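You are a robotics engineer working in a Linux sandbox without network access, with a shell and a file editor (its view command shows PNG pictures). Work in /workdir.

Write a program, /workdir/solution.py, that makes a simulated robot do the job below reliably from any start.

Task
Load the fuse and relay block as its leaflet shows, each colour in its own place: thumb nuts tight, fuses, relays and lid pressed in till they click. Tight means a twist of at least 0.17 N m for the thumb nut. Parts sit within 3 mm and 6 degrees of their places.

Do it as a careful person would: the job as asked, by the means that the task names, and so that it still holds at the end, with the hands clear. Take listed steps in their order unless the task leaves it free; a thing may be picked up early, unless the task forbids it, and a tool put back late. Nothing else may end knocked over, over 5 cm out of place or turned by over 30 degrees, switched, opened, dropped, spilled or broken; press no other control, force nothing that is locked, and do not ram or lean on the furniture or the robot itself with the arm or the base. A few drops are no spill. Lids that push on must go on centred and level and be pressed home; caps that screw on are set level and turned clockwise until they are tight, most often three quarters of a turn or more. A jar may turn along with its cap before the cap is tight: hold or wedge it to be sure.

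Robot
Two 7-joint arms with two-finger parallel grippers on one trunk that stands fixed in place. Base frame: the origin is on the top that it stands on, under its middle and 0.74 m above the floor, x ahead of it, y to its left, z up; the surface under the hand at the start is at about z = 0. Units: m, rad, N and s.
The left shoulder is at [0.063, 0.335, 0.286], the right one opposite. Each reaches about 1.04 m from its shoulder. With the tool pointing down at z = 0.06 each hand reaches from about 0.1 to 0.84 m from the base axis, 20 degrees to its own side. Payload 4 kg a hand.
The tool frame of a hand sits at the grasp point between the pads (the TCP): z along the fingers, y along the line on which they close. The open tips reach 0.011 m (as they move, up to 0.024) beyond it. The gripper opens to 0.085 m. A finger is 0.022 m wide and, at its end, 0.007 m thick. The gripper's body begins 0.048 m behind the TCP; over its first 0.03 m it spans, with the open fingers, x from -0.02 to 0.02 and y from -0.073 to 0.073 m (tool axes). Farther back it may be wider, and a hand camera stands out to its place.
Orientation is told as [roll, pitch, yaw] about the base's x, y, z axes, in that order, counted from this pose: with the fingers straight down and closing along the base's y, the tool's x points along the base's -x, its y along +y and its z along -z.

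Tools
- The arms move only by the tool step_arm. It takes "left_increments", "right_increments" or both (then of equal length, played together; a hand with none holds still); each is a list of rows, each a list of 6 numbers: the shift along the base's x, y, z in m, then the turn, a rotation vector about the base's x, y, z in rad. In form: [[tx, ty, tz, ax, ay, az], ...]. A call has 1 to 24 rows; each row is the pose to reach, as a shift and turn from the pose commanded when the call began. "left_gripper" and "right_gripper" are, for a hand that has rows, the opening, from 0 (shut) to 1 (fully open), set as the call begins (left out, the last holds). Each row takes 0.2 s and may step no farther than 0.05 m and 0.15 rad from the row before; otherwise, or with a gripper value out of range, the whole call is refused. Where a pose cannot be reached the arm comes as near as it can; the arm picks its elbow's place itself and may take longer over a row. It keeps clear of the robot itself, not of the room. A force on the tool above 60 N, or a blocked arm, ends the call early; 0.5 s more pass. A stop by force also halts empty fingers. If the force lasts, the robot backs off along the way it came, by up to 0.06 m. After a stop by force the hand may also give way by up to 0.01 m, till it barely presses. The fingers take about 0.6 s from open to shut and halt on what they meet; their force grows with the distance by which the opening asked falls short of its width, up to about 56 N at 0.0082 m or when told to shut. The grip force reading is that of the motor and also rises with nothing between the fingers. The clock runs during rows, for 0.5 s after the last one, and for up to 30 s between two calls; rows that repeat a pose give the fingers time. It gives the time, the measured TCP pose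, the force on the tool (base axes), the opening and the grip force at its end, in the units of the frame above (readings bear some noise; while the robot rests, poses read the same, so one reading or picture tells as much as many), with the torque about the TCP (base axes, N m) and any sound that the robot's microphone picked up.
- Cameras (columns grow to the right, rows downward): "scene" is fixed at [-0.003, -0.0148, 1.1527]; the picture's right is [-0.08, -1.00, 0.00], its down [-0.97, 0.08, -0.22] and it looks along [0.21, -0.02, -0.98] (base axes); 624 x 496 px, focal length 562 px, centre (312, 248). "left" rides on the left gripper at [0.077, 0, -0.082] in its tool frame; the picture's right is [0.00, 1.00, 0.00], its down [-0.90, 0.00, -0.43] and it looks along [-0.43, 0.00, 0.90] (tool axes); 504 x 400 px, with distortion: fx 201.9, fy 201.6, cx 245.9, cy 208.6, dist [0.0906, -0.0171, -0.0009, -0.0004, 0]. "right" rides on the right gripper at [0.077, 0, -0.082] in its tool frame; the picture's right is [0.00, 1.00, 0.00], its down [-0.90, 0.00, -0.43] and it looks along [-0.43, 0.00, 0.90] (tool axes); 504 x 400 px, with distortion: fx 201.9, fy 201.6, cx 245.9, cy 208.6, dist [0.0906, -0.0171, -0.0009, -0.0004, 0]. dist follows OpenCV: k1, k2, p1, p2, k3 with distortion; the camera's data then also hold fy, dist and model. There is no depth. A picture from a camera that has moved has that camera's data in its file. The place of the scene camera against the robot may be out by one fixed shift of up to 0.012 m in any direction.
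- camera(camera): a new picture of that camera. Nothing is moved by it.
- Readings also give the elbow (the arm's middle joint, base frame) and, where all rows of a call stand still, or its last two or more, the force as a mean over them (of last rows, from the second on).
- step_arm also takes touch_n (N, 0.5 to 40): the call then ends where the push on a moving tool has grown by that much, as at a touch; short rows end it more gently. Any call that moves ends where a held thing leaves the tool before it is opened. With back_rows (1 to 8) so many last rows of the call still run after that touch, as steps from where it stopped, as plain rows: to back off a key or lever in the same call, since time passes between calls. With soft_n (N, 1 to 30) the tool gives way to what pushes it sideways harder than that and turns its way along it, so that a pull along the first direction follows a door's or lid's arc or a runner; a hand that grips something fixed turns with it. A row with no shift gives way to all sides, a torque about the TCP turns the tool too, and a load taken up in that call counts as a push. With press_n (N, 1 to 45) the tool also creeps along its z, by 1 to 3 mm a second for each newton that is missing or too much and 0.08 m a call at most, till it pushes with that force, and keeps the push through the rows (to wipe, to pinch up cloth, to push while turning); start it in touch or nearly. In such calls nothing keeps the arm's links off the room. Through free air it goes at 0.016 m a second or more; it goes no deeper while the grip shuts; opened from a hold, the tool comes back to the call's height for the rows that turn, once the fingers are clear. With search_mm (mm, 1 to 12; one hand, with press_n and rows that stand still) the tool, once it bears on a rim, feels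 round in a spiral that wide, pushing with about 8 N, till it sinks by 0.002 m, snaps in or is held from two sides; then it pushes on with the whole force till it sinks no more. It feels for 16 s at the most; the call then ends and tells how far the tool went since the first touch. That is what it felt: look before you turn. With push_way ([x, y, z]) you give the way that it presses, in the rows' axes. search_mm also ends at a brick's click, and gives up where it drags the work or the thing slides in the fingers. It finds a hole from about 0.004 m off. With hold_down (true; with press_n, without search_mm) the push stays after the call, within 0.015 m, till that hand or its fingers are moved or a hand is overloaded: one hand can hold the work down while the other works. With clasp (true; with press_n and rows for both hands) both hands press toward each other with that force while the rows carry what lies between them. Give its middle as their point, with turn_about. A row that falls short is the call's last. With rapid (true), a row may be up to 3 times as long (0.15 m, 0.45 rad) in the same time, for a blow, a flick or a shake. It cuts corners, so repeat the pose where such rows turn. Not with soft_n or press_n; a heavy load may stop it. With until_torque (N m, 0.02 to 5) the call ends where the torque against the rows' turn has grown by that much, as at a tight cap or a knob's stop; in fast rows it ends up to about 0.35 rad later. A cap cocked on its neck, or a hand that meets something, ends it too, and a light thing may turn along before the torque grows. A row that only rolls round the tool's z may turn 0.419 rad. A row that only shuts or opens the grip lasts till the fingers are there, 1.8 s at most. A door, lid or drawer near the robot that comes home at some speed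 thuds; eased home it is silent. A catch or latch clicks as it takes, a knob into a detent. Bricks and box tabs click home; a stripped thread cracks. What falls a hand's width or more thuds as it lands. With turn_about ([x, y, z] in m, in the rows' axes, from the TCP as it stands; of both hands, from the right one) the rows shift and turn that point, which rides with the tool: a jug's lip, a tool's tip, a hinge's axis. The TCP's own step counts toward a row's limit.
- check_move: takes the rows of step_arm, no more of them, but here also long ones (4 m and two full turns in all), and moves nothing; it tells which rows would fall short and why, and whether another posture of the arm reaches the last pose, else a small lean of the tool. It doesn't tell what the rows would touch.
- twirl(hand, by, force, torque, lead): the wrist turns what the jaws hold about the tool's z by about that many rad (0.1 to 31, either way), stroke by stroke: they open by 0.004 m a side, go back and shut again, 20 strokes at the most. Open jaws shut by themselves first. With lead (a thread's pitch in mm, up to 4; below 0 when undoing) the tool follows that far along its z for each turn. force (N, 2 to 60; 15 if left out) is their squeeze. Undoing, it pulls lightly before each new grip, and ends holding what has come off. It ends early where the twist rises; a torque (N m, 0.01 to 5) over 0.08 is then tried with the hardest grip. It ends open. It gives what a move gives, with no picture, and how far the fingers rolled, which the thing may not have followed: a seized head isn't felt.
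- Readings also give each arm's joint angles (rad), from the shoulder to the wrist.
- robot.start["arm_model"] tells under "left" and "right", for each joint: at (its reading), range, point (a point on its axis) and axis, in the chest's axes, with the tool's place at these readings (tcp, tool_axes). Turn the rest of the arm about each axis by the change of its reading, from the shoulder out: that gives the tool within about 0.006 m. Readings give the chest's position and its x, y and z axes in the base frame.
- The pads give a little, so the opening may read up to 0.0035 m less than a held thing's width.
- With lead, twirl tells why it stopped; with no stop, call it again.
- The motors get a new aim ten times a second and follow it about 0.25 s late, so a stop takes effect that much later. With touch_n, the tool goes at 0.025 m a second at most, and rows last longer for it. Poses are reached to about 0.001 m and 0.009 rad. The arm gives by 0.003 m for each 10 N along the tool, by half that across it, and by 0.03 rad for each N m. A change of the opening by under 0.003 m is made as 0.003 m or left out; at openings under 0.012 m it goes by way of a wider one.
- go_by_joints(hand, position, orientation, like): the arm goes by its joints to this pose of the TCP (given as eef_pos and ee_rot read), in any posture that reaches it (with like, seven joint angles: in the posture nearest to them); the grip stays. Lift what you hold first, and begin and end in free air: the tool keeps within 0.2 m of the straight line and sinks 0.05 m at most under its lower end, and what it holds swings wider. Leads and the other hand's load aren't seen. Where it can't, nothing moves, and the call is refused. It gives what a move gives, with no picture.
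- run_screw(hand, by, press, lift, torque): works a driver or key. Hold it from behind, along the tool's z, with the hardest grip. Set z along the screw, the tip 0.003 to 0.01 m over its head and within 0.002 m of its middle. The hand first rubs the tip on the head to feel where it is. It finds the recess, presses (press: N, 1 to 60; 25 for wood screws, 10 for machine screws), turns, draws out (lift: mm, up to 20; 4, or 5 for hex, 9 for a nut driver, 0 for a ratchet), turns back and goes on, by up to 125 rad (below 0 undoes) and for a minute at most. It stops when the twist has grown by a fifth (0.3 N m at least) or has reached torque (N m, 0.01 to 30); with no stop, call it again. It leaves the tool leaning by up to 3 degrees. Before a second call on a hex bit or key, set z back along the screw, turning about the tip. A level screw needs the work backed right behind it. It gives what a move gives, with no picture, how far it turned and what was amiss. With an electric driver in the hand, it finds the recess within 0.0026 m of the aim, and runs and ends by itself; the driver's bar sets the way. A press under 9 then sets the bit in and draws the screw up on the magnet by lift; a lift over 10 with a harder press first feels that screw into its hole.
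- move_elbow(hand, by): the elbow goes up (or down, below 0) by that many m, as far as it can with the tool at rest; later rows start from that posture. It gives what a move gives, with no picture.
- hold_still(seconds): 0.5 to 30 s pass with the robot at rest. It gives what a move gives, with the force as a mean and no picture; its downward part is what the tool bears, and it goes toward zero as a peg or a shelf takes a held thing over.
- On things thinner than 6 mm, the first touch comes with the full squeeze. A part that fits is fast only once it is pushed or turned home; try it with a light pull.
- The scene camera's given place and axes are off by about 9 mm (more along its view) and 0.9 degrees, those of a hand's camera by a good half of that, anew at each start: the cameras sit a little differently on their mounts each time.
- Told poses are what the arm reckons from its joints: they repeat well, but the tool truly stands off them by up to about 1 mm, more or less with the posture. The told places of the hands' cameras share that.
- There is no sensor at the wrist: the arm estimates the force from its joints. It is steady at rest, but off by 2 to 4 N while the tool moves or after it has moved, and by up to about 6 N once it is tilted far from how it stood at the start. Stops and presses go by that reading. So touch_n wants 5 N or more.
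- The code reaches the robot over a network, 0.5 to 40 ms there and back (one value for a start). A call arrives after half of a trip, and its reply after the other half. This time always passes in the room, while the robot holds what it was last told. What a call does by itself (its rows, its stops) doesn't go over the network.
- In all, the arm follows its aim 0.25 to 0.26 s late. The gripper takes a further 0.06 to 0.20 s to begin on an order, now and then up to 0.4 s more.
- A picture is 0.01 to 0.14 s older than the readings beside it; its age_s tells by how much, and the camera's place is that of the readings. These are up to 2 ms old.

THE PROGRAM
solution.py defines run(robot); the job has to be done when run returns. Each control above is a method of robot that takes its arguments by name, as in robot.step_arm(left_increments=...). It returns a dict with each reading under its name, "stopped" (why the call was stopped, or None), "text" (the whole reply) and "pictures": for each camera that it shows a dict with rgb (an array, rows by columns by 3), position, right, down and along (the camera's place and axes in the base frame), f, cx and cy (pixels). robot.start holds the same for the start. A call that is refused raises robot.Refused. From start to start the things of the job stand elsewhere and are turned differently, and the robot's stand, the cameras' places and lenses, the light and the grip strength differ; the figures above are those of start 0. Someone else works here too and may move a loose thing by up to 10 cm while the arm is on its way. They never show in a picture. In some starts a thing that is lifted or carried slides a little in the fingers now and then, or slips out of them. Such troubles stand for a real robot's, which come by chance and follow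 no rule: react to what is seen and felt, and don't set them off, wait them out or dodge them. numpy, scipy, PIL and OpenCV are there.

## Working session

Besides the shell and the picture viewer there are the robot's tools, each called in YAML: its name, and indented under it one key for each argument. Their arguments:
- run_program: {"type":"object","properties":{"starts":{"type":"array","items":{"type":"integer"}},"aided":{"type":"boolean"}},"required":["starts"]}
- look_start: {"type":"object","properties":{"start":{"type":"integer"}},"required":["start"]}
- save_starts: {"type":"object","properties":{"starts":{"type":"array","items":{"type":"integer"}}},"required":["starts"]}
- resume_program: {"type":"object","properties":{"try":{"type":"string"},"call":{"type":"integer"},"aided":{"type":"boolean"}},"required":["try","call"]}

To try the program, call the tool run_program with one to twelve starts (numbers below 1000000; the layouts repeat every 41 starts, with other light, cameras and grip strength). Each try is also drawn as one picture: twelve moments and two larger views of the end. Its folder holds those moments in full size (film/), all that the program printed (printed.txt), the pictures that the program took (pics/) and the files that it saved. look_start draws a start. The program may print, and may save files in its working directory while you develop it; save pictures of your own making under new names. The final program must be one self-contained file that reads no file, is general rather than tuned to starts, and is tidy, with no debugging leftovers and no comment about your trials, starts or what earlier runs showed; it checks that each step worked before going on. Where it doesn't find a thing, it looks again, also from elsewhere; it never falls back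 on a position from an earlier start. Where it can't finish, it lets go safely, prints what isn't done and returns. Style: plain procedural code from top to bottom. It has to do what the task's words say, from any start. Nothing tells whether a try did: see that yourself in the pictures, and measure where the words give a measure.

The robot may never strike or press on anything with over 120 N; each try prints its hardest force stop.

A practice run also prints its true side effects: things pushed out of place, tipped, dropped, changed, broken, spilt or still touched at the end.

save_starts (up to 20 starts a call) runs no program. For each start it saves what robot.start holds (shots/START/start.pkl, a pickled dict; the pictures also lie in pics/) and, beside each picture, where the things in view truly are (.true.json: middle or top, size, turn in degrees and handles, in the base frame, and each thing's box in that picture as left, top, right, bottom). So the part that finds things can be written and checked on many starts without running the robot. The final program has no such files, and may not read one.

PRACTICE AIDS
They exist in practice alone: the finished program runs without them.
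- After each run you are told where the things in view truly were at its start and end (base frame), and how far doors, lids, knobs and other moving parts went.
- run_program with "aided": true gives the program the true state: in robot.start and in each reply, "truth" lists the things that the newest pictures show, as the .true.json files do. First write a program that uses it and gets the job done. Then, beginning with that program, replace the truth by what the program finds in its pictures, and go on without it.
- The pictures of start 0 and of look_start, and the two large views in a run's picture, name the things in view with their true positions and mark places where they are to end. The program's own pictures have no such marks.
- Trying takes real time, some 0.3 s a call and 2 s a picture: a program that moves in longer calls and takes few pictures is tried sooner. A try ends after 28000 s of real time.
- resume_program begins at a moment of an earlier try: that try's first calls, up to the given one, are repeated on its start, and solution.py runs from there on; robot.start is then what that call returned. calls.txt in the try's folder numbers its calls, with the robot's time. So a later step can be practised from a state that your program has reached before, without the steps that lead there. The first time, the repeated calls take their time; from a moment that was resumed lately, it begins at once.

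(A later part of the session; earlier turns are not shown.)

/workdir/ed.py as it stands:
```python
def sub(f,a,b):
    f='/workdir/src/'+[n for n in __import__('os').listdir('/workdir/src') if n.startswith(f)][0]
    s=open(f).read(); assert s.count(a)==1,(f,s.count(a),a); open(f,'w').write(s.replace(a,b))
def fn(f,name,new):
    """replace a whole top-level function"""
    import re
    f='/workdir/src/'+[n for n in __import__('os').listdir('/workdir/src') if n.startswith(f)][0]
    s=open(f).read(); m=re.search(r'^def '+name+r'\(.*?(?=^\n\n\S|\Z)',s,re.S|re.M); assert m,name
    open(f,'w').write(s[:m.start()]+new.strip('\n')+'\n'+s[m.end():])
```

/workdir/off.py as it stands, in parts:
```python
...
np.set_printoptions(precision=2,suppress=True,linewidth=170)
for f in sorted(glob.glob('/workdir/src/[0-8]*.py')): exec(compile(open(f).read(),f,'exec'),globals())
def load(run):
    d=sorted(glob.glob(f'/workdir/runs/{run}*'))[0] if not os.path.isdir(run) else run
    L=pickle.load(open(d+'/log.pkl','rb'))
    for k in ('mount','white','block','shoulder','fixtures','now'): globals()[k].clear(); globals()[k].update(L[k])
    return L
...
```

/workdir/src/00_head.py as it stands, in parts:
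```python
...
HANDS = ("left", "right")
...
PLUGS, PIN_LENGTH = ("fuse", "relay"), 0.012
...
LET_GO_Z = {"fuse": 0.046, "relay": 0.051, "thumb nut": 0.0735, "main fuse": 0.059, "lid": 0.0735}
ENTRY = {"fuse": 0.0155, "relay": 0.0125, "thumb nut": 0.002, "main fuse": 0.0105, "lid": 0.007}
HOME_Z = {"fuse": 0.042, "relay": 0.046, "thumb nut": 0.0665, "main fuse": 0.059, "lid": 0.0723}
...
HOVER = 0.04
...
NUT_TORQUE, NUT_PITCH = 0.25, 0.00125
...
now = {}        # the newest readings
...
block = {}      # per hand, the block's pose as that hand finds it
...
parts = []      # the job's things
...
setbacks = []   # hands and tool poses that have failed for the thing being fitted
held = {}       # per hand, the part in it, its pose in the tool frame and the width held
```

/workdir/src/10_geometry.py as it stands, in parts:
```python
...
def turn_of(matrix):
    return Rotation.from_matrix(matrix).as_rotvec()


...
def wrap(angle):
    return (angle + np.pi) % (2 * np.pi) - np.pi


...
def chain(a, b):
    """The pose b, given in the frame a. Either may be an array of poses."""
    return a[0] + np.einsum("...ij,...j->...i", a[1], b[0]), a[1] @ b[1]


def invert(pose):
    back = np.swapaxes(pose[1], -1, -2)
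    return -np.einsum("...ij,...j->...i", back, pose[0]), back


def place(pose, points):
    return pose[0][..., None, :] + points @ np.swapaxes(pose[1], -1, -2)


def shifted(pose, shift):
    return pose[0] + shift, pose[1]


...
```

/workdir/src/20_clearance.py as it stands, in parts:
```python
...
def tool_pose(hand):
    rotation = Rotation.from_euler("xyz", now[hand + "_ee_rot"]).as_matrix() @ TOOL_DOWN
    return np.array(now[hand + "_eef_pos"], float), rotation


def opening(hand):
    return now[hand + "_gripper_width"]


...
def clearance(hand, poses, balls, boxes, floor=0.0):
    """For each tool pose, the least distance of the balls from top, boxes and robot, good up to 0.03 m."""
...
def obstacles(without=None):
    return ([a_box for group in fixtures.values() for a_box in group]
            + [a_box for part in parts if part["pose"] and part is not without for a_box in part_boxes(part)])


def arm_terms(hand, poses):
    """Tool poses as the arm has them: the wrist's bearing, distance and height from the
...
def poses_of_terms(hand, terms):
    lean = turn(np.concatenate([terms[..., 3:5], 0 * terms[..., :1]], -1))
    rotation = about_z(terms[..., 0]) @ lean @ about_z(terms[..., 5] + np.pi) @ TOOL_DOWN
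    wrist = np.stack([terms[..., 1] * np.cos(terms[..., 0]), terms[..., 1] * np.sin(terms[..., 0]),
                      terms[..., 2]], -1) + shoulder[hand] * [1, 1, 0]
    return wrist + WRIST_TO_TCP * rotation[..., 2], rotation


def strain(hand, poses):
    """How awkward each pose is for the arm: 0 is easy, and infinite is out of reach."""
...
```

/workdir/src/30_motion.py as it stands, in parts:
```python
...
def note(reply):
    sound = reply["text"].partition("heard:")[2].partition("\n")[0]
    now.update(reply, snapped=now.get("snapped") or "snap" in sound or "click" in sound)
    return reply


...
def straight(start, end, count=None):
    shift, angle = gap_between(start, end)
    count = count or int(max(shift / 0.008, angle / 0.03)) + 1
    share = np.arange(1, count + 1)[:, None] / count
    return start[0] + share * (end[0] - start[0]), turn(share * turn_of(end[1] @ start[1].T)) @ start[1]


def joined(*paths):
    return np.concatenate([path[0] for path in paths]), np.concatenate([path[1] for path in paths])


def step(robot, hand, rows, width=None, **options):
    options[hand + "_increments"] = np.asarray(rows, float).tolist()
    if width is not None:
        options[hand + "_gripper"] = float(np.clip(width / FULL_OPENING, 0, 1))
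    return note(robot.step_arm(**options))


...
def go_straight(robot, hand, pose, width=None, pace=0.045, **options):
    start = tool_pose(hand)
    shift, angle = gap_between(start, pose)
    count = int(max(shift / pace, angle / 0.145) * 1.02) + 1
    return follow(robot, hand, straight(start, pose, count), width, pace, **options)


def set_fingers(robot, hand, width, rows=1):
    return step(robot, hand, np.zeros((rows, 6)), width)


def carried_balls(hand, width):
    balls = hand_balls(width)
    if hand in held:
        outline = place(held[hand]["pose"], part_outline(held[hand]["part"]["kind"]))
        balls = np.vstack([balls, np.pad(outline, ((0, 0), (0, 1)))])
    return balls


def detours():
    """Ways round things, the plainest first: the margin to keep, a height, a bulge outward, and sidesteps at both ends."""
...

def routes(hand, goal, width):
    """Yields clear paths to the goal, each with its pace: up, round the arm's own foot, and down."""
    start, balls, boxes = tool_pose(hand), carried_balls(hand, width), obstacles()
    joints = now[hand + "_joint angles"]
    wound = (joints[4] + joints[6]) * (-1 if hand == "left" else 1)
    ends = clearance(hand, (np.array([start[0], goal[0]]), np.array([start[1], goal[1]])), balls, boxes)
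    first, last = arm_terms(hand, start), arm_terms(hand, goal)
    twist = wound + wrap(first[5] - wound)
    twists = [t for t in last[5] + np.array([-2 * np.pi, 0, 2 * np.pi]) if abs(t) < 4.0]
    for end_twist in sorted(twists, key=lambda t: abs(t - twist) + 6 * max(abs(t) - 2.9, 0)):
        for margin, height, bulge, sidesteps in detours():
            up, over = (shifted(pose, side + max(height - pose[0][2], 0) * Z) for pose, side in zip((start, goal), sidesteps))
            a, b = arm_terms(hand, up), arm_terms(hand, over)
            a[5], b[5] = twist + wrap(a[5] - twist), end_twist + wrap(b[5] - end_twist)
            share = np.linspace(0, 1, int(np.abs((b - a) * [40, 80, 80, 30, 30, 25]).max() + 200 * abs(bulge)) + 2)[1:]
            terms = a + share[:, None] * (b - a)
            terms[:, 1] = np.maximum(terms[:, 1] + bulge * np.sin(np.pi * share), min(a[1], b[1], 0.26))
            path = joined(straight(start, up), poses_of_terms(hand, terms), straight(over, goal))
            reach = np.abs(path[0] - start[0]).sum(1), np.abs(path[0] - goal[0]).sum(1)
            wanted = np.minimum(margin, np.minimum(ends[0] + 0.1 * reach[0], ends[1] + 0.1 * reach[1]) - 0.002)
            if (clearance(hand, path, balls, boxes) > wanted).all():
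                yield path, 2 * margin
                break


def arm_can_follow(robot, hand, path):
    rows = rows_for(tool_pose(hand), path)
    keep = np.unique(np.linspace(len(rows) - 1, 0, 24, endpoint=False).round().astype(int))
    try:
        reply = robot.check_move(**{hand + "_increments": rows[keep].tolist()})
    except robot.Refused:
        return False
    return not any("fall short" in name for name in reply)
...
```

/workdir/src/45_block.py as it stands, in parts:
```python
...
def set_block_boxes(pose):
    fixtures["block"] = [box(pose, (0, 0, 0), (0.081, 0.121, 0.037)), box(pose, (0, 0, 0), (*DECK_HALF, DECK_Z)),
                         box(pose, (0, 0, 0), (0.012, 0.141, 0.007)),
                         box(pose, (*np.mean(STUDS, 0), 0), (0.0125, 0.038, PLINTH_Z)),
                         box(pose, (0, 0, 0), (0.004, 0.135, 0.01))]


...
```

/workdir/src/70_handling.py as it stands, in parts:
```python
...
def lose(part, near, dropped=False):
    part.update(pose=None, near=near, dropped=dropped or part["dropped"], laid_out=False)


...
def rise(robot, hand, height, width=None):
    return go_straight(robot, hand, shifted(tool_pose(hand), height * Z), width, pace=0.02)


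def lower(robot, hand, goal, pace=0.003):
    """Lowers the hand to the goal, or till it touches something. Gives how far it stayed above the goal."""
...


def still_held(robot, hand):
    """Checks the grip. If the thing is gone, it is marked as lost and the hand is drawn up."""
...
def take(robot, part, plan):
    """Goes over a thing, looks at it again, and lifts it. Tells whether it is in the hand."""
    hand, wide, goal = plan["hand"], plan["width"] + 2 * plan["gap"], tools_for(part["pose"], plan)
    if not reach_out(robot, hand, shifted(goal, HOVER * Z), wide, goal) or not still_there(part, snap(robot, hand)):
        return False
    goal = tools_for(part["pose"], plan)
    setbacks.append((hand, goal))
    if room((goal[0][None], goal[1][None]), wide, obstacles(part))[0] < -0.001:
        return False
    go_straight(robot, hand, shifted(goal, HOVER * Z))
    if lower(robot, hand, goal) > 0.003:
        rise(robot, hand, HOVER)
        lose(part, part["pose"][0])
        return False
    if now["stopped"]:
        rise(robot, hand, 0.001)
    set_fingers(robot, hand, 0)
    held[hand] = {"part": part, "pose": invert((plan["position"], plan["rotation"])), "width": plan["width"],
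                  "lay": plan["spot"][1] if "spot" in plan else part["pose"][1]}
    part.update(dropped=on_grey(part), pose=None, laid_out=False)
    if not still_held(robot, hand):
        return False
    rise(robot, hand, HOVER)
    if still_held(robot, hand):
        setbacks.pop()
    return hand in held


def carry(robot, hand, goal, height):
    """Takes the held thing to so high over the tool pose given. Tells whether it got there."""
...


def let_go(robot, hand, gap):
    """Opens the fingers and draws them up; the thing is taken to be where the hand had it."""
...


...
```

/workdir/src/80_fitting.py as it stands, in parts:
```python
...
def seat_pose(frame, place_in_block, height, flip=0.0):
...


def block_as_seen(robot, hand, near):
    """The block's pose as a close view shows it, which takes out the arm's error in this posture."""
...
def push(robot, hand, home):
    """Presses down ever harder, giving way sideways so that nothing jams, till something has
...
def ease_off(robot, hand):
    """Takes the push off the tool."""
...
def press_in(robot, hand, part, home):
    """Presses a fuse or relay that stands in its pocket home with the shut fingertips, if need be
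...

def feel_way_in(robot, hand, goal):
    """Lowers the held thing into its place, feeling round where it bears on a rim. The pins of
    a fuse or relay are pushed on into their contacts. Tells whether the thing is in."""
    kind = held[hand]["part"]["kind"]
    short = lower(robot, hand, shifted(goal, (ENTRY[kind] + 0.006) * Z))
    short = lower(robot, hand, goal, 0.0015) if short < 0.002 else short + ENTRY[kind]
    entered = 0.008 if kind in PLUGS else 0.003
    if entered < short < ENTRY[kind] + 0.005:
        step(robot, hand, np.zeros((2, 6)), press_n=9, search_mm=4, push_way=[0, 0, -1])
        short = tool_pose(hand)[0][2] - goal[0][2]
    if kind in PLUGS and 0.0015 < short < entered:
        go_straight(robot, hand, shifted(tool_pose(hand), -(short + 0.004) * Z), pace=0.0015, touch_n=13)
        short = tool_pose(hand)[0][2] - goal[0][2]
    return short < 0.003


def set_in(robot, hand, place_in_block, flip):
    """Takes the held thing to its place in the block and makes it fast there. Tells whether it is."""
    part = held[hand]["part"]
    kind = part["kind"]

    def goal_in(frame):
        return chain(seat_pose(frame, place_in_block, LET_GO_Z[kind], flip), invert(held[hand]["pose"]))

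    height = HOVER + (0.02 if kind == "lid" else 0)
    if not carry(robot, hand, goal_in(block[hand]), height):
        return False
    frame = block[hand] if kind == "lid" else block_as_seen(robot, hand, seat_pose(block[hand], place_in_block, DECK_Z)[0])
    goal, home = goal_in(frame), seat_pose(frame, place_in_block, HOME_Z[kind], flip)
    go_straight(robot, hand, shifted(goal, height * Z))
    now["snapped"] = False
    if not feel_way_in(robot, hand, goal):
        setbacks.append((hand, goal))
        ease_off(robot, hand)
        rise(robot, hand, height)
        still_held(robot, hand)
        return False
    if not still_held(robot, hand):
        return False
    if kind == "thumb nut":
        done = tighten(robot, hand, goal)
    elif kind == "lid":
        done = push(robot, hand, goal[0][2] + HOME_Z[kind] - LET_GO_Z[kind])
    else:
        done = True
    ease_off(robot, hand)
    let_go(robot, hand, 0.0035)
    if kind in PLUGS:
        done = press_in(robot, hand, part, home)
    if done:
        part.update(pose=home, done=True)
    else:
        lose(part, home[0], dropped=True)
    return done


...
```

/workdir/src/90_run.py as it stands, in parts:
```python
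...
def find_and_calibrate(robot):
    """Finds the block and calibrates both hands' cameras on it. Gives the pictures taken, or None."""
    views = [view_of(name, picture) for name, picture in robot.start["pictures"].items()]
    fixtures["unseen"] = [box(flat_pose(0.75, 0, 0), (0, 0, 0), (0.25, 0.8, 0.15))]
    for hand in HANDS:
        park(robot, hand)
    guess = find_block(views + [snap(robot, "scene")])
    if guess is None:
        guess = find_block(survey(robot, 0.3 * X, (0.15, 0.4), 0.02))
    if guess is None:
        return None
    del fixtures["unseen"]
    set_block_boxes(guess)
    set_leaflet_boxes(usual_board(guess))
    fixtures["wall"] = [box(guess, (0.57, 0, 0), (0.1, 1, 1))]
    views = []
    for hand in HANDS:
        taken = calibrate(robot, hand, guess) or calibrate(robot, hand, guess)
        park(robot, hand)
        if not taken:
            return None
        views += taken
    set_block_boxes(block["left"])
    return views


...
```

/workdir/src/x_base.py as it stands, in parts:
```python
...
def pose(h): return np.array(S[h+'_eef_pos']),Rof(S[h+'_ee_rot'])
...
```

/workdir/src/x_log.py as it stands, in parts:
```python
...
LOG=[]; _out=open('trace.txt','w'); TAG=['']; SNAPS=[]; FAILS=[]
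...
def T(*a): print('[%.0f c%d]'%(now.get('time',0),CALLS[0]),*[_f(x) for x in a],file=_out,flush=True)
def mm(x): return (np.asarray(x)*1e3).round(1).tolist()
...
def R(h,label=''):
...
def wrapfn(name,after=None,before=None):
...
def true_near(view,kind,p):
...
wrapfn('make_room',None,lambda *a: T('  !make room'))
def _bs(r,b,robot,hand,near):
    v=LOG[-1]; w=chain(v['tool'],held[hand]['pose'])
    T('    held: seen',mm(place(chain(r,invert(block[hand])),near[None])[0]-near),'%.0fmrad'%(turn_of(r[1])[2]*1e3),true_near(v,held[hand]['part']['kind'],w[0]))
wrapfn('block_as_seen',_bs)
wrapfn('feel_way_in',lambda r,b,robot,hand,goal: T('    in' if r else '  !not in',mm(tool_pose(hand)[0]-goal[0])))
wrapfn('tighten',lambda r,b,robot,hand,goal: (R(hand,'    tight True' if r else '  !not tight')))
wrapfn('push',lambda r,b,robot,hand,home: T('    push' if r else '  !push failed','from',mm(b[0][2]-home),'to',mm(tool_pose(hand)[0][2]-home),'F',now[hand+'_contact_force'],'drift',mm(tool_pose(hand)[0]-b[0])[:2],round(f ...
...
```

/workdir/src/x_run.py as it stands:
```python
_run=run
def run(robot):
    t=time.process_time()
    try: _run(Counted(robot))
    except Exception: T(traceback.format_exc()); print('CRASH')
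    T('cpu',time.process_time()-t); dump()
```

```bash
cd /workdir; cat > /tmp/e3.py <<'EOF'
import sys,re; sys.path.insert(0,'/workdir')
from ed import sub, fn
s=open('/workdir/src/80_fitting.py').read()
s=re.sub(r'def block_as_seen.*?(?=def push)','',s,flags=re.S); open('/workdir/src/80_fitting.py','w').write(s)
fn('80','feel_way_in','''
def feel_way_in(robot, hand, goal):
    """Lowers the held thing into its place, feeling round where it bears on a rim. Pins are pushed on
    into their contacts, and a nut is let centre itself on its stud. Tells whether the thing is in."""
    kind = held[hand]["part"]["kind"]

    def short():
        return tool_pose(hand)[0][2] - goal[0][2]

    def settle():
        if kind == "thumb nut":
            step(robot, hand, np.zeros((6, 6)), press_n=7, soft_n=2)
        elif kind in PLUGS and 0.0015 < short() < 0.008:
            go_straight(robot, hand, shifted(tool_pose(hand), -(short() + 0.004) * Z), pace=0.0015, touch_n=13)

    if lower(robot, hand, shifted(goal, (ENTRY[kind] + 0.006) * Z)) > 0.002:
        return False
    lower(robot, hand, goal, 0.0015)
    settle()
    if short() > (0.0022 if kind == "thumb nut" else 0.003):
        step(robot, hand, np.zeros((2, 6)), press_n=9, search_mm=4, push_way=[0, 0, -1])
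        settle()
    return short() < 0.0035
''')
fn('80','tighten','''
def tighten(robot, hand, height):
    """Runs the held thumb nut down its stud from this height, with the fingertips kept above the main
    fuse, till the twist has twice risen to the torque asked. Tells whether the nut is down and tight."""
    thread, axis = LET_GO_Z["thumb nut"] - HOME_Z["thumb nut"], tool_pose(hand)[0] * [1, 1, 0]
    sunk = stops = 0
    for _ in range(12):
        reply = note(robot.twirl(hand=hand, by=12, force=15, torque=NUT_TORQUE, lead=1000 * NUT_PITCH))
        sunk += abs(reply["fingers rolled"]) * NUT_PITCH / (2 * np.pi)
        stops = stops + 1 if "rose to the torque" in (reply["stopped"] or "") else 0
        if stops >= 2 or opening(hand) < 0.01:
            break
        go_straight(robot, hand, (axis + (height - min(sunk, thread)) * Z, tool_pose(hand)[1]))
    return stops >= 2 and sunk > thread - 0.001
''')
fn('80','set_in','''
def set_in(robot, hand, place_in_block, flip):
    """Takes the held thing to its place in the block and makes it fast there. Tells whether it is."""
    part = held[hand]["part"]
    kind = part["kind"]
    home = seat_pose(block[hand], place_in_block, HOME_Z[kind], flip)
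    pressed = chain(home, invert(held[hand]["pose"]))
    goal, height = shifted(pressed, (LET_GO_Z[kind] - HOME_Z[kind]) * Z), HOVER + (0.02 if kind == "lid" else 0)
    if not carry(robot, hand, goal, height):
        return False
    now["snapped"] = False
    if not feel_way_in(robot, hand, goal):
        setbacks.append((hand, goal))
        ease_off(robot, hand)
        rise(robot, hand, height)
        still_held(robot, hand)
        return False
    if not still_held(robot, hand):
        return False
    done = kind != "lid" or push(robot, hand, pressed[0][2])
    ease_off(robot, hand)
    if kind == "thumb nut":
        done = tighten(robot, hand, goal[0][2])
    let_go(robot, hand, 0.0035)
    if kind in PLUGS:
        done = press_in(robot, hand, part, home)
    if done:
        part.update(pose=home, done=True)
    else:
        lose(part, home[0], dropped=True)
    return done
''')
sub('70','''    set_fingers(robot, hand, 0)
    held[hand] = {"part": part, "pose": invert((plan["position"], plan["rotation"])), "width": plan["width"],
''','''    set_fingers(robot, hand, 0)
    position, rotation = invert((plan["position"], plan["rotation"]))
    position = position + (goal[0] - tool_pose(hand)[0]) @ goal[1] * [1, 0, 1]
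    held[hand] = {"part": part, "pose": (position, rotation), "width": plan["width"],
''')
sub('90','''    set_block_boxes(block["left"])
''','''    rotation = Rotation.from_matrix([block[hand][1] for hand in HANDS]).mean().as_matrix()
    block.update({hand: (block[hand][0], rotation) for hand in HANDS})
    set_block_boxes(block["left"])
''')
fn('30','routes','''
def routes(hand, goal, width):
    """Yields clear paths to the goal, each with its pace: up, round the arm's own foot, and down."""
    start, balls, boxes = tool_pose(hand), carried_balls(hand, width), obstacles()
    joints = now[hand + "_joint angles"]
    wound = (joints[4] + joints[6]) * (-1 if hand == "left" else 1)
    both = np.array([start[0], goal[0]]), np.array([start[1], goal[1]])
    ends, easy = clearance(hand, both, balls, boxes), np.isfinite(strain(hand, both)).all()
    first, last = arm_terms(hand, both)
    twist = wound + wrap(first[5] - wound)
    twists = [t for t in last[5] + np.array([-2 * np.pi, 0, 2 * np.pi]) if abs(t) < 4.0]

    def clear_paths(end_twist):
        for margin, height, bulge, sidesteps in detours():
            up, over = (shifted(pose, side + max(height - pose[0][2], 0) * Z) for pose, side in zip((start, goal), sidesteps))
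            a, b = arm_terms(hand, up), arm_terms(hand, over)
            a[5], b[5] = twist + wrap(a[5] - twist), end_twist + wrap(b[5] - end_twist)
            share = np.linspace(0, 1, int(np.abs((b - a) * [40, 80, 80, 30, 30, 25]).max() + 200 * abs(bulge)) + 2)[1:]
            terms = a + share[:, None] * (b - a)
            terms[:, 1] = np.maximum(terms[:, 1] + bulge * np.sin(np.pi * share), min(a[1], b[1], 0.26))
            path = joined(straight(start, up), poses_of_terms(hand, terms), straight(over, goal))
            if easy and not np.isfinite(strain(hand, path)).all():
                continue
            reach = np.abs(path[0] - start[0]).sum(1), np.abs(path[0] - goal[0]).sum(1)
            wanted = np.minimum(margin, np.minimum(ends[0] + 0.1 * reach[0], ends[1] + 0.1 * reach[1]) - 0.002)
            if (clearance(hand, path, balls, boxes) > wanted).all():
                yield path, 2 * margin

    ways = [clear_paths(t) for t in sorted(twists, key=lambda t: abs(t - twist) + 6 * max(abs(t) - 2.9, 0))]
    for way in ways * 3:
        yield from itertools.islice(way, 1)
''')
sub('x_log','''def _bs(r,b,robot,hand,near):
    v=LOG[-1]; w=chain(v['tool'],held[hand]['pose'])
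    T('    held: seen',mm(place(chain(r,invert(block[hand])),near[None])[0]-near),'%.0fmrad'%(turn_of(r[1])[2]*1e3),true_near(v,held[hand]['part']['kind'],w[0]))
wrapfn('block_as_seen',_bs)
''','''def _bs(robot,hand,goal):
    w=chain(tool_pose(hand),held[hand]['pose'])
    T('    held: seen',[0,0,0],'0mrad',true_near(dict(truth=now.get('truth')),held[hand]['part']['kind'],w[0]))
wrapfn('feel_way_in',None,_bs)
''')
sub('x_log',"lambda r,b,robot,hand,goal: (R(hand,'    tight","lambda r,b,robot,hand,*a: (R(hand,'    tight")
EOF
python3 /tmp/e3.py; ./build.sh src/90_run.py src/x_log.py src/x_run.py; cat t20.py | head -40; cat off.py | head -40
```

```text
exec(open('off.py').read())
def newparts():
    return [dict(kind=k,colour=c,pose=None) for k,c in [('main fuse','orange')]+[('thumb nut','red')]*2+[('fuse',c) for c in('green','blue','red','yellow')]*2+[('relay',c) for c in('black','purple','teal')]*2]
for run in sys.argv[1:]:
    L=load(run); V=[v for v in L['views'] if v['tag'] in('survey','cal')]; parts.clear(); B=block['left'][0]
    f='v/%s.pkl'%run
    if os.path.exists(f): P,F=pickle.load(open(f,'rb')); parts+=P; fixtures.update(F)
    else:
        find_leaflet(V)
        w=[dict(kind='rack',colour='wood',pose=None) for _ in(0,1)]; parts+=w; search(w,V,B+[.025,0,0],(.39,.59),(.018,))
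        w=[dict(kind='lid',colour='grey',pose=None)]; parts+=w; search(w,V,B+[.025,0,0],(.39,.59),(.05,))
        w=newparts(); parts+=w; search(w,V,B+[.025,0,0],(.39,.59)); pickle.dump((parts,fixtures),open(f,'wb'))
    places=[(np.mean(STUDS,0),np.pi/2)]+[(s,0) for s in STUDS]+[(p,np.pi/2) for p in FUSE_POCKETS]+[(p,0) for p in RELAY_POCKETS]+[((0,0),np.pi/2)]
    print(run)
    for part,(xy,yaw) in zip(parts[3:]+parts[2:3],places):
        t=time.time(); k=part['kind']
        fits=chain(block['left'],(np.r_[xy,LET_GO_Z[k]],about_z(yaw))); t1=0
        d=direct_plans(part,fits); t2=time.time()-t
        def desc(p): 
            T=tools_for(part['pose'],p); return '%s v%.1f w%.0f gap%.0f tilt%.0f'%(p['hand'][0],p['value'],p['width']*1e3,p['gap']*1e3,np.degrees(np.arccos(np.clip(-T[1][2,2],-1,1))))
        out='%-9s %s'%(k,part['pose'][0][:2])
        if d: out+=' | direct '+desc(d[0])
        if not d or d[0]['value']<-1.5:
            s=staging_plans(part,fits); out+=' | stage '+(desc(s[0])+' to %s'%s[0]['spot'][0][:2] if s else 'NONE')
            if s: part['pose']=s[0]['spot']; d=direct_plans(part,fits); out+=' skew%s then '%np.degrees(s[0]['skew']).astype(int).tolist()*1+(desc(d[0]) if d else 'NONE')
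        if len(sys.argv)==2 or 'NONE' in out or 'skew[0, 0, 0]' not in out and 'skew' in out or 'gap3' in out: print(out,'%.1f'%(time.time()-t))
        part['pose']=chain(block['left'],(np.r_[xy,HOME_Z[k]],about_z(yaw)))
import glob,pickle,sys,os,time,numpy as np,cv2
np.set_printoptions(precision=2,suppress=True,linewidth=170)
for f in sorted(glob.glob('/workdir/src/[0-8]*.py')): exec(compile(open(f).read(),f,'exec'),globals())
def load(run):
    d=sorted(glob.glob(f'/workdir/runs/{run}*'))[0] if not os.path.isdir(run) else run
    L=pickle.load(open(d+'/log.pkl','rb'))
    for k in ('mount','white','block','shoulder','fixtures','now'): globals()[k].clear(); globals()[k].update(L[k])
    return L
def show(ims,out='/workdir/v/a.png',cols=4,scale=1.,labels=None,rot=False):
    o=[]
    for k,im in enumerate(ims):
        im=np.ascontiguousarray((im[::-1,::-1] if rot else im)[...,::-1]) if im.ndim==3 else cv2.cvtColor(np.clip(im,0,255).astype(np.uint8),cv2.COLOR_GRAY2BGR)
        if scale!=1: im=cv2.resize(im,None,fx=scale,fy=scale,interpolation=cv2.INTER_CUBIC if scale>1 else cv2.INTER_AREA)
        cv2.putText(im,str(labels[k] if labels else k),(3,12),0,0.42,(0,255,255),1); o.append(im)
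    h=max(i.shape[0] for i in o);w=max(i.shape[1] for i in o); cols=min(cols,len(o))
    M=np.zeros(((len(o)+cols-1)//cols*h,cols*w,3),np.uint8)
    for k,i in enumerate(o): M[k//cols*h:k//cols*h+i.shape[0],k%cols*w:k%cols*w+i.shape[1]]=i
    cv2.imwrite(out,M)
def truth_of(L):
    o={}
    for v in L['views']:
        for t in v.get('truth') or []: o[(t['name'],tuple(t['centre']))]=t
    return list(o.values())
NM={'fuse':'maxi fuse','relay':'plug-in relay','lid':'fuse block lid'}
def zoom(view,p,r=.045,n=150,things=(),img=None):
    px=project(view,np.array([p]))[0]; k=r/length(eye(view)[0]-p)*202*1.1; s=n/2/k
    M=np.array([[s,0,n/2-px[0]*s],[0,s,n/2-px[1]*s]])
    im=cv2.warpAffine(view['rgb'] if img is None else img,M,(n,n),flags=cv2.INTER_CUBIC); o=im.copy()
    for kind,pose in things:
        for pts,edges,_ in meshes(kind):
            q=np.clip((project(view,place(pose,pts))-px)*s+n/2,-1e4,1e4)
            for a,b in edges: cv2.line(o,tuple((q[a]*16).astype(int)),tuple((q[b]*16).astype(int)),(255,255,255),1,cv2.LINE_AA,4)
    return cv2.addWeighted(im,.55,o,.45,0)
```

```bash
cd /workdir; python3 - <<'EOF'
import sys; sys.path.insert(0,'/workdir')
from ed import sub
sub('30','if easy and not np.isfinite','if easy and margin > 0.012 and not np.isfinite')
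EOF
./build.sh src/90_run.py src/x_log.py src/x_run.py
cat > t25.py <<'EOF'
exec(open('off.py').read())
for run in sys.argv[1:]:
    L=load(run)
    for S,hand,goal,a in L['fails']:
        for k in ('mount','white','block','shoulder','fixtures','held','now'): globals()[k].clear(); globals()[k].update(S[k])
        parts[:]=S['parts']; t=time.time()
        R=list(routes(hand,goal,opening(hand)))
        print(run,hand,tool_pose(hand)[0],goal[0],[(round(p[0][:,2].max(),2),round(float(strain(hand,p).max()),1),round(pace,3)) for p,pace in R],round(time.time()-t,1))
EOF
python3 t25.py runs/021_*
```

```text
runs/021_start19 right [ 0.44 -0.07  0.07] [0.21 0.25 0.07] [(np.float64(0.25), 1.5, np.float64(0.042)), (np.float64(0.13), 0.5, np.float64(0.034)), (np.float64(0.13), 0.4, np.float64(0.016))] 1.4
runs/021_start4 right [0.15 0.26 0.08] [0.46 0.2  0.08] [(np.float64(0.25), 0.8, np.float64(0.043)), (np.float64(0.13), 0.9, np.float64(0.03)), (np.float64(0.18), 0.0, np.float64(0.033)), (np.float64(0.18), 0.6, np.float64(0.027)), (np.float64(0.13), 0.0, np.float64(0.03)), (np.float64(0.25), 1.2, np.float64(0.025))] 1.4
runs/021_start5 left [ 0.2  -0.2   0.07] [0.61 0.28 0.07] [(np.float64(0.33), 0.2, np.float64(0.035)), (np.float64(0.33), 0.0, np.float64(0.024)), (np.float64(0.4), inf, np.float64(0.023))] 1.4
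runs/021_start5 left [ 0.21 -0.2   0.07] [0.58 0.25 0.07] [(np.float64(0.33), 1.2, np.float64(0.043)), (np.float64(0.18), 0.0, np.float64(0.042)), (np.float64(0.4), 1.7, np.float64(0.041))] 0.6
runs/021_start5 right [0.22 0.13 0.19] [0.22 0.13 0.07] [(np.float64(0.19), 0.0, 0.044), (np.float64(0.19), 0.0, 0.044), (np.float64(0.19), 0.0, 0.044)] 0.0
runs/021_start5 left [0.23 0.14 0.15] [0.23 0.14 0.06] [(np.float64(0.15), 0.0, 0.044), (np.float64(0.15), 0.0, 0.044), (np.float64(0.15), 0.0, 0.044)] 0.0
runs/021_start5 right [0.17 0.19 0.06] [0.22 0.24 0.07] [(np.float64(0.13), 0.2, np.float64(0.043)), (np.float64(0.09), 0.2, np.float64(0.035)), (np.float64(0.09), 0.2, np.float64(0.027))] 0.1
runs/021_start5 left [0.3  0.11 0.17] [ 0.39 -0.08  0.12] [(np.float64(0.18), 0.1, 0.044), (np.float64(0.25), 0.8, 0.044), (np.float64(0.17), 0.0, 0.044)] 0.1
runs/021_start5 left [ 0.23 -0.15  0.15] [ 0.29 -0.08  0.12] [(np.float64(0.15), 0.0, 0.044), (np.float64(0.15), 0.0, 0.044), (np.float64(0.15), 0.0, 0.044)] 0.0
runs/021_start7 left [0.33 0.07 0.15] [0.32 0.07 0.12] [(np.float64(0.15), 0.0, 0.044), (np.float64(0.15), 0.6, 0.044), (np.float64(0.15), 0.0, 0.044), (np.float64(0.15), 0.6, 0.044), (np.float64(0.15), 0.0, 0.044), (np.float64(0.15), 0.6, 0.044)] 0.0
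```

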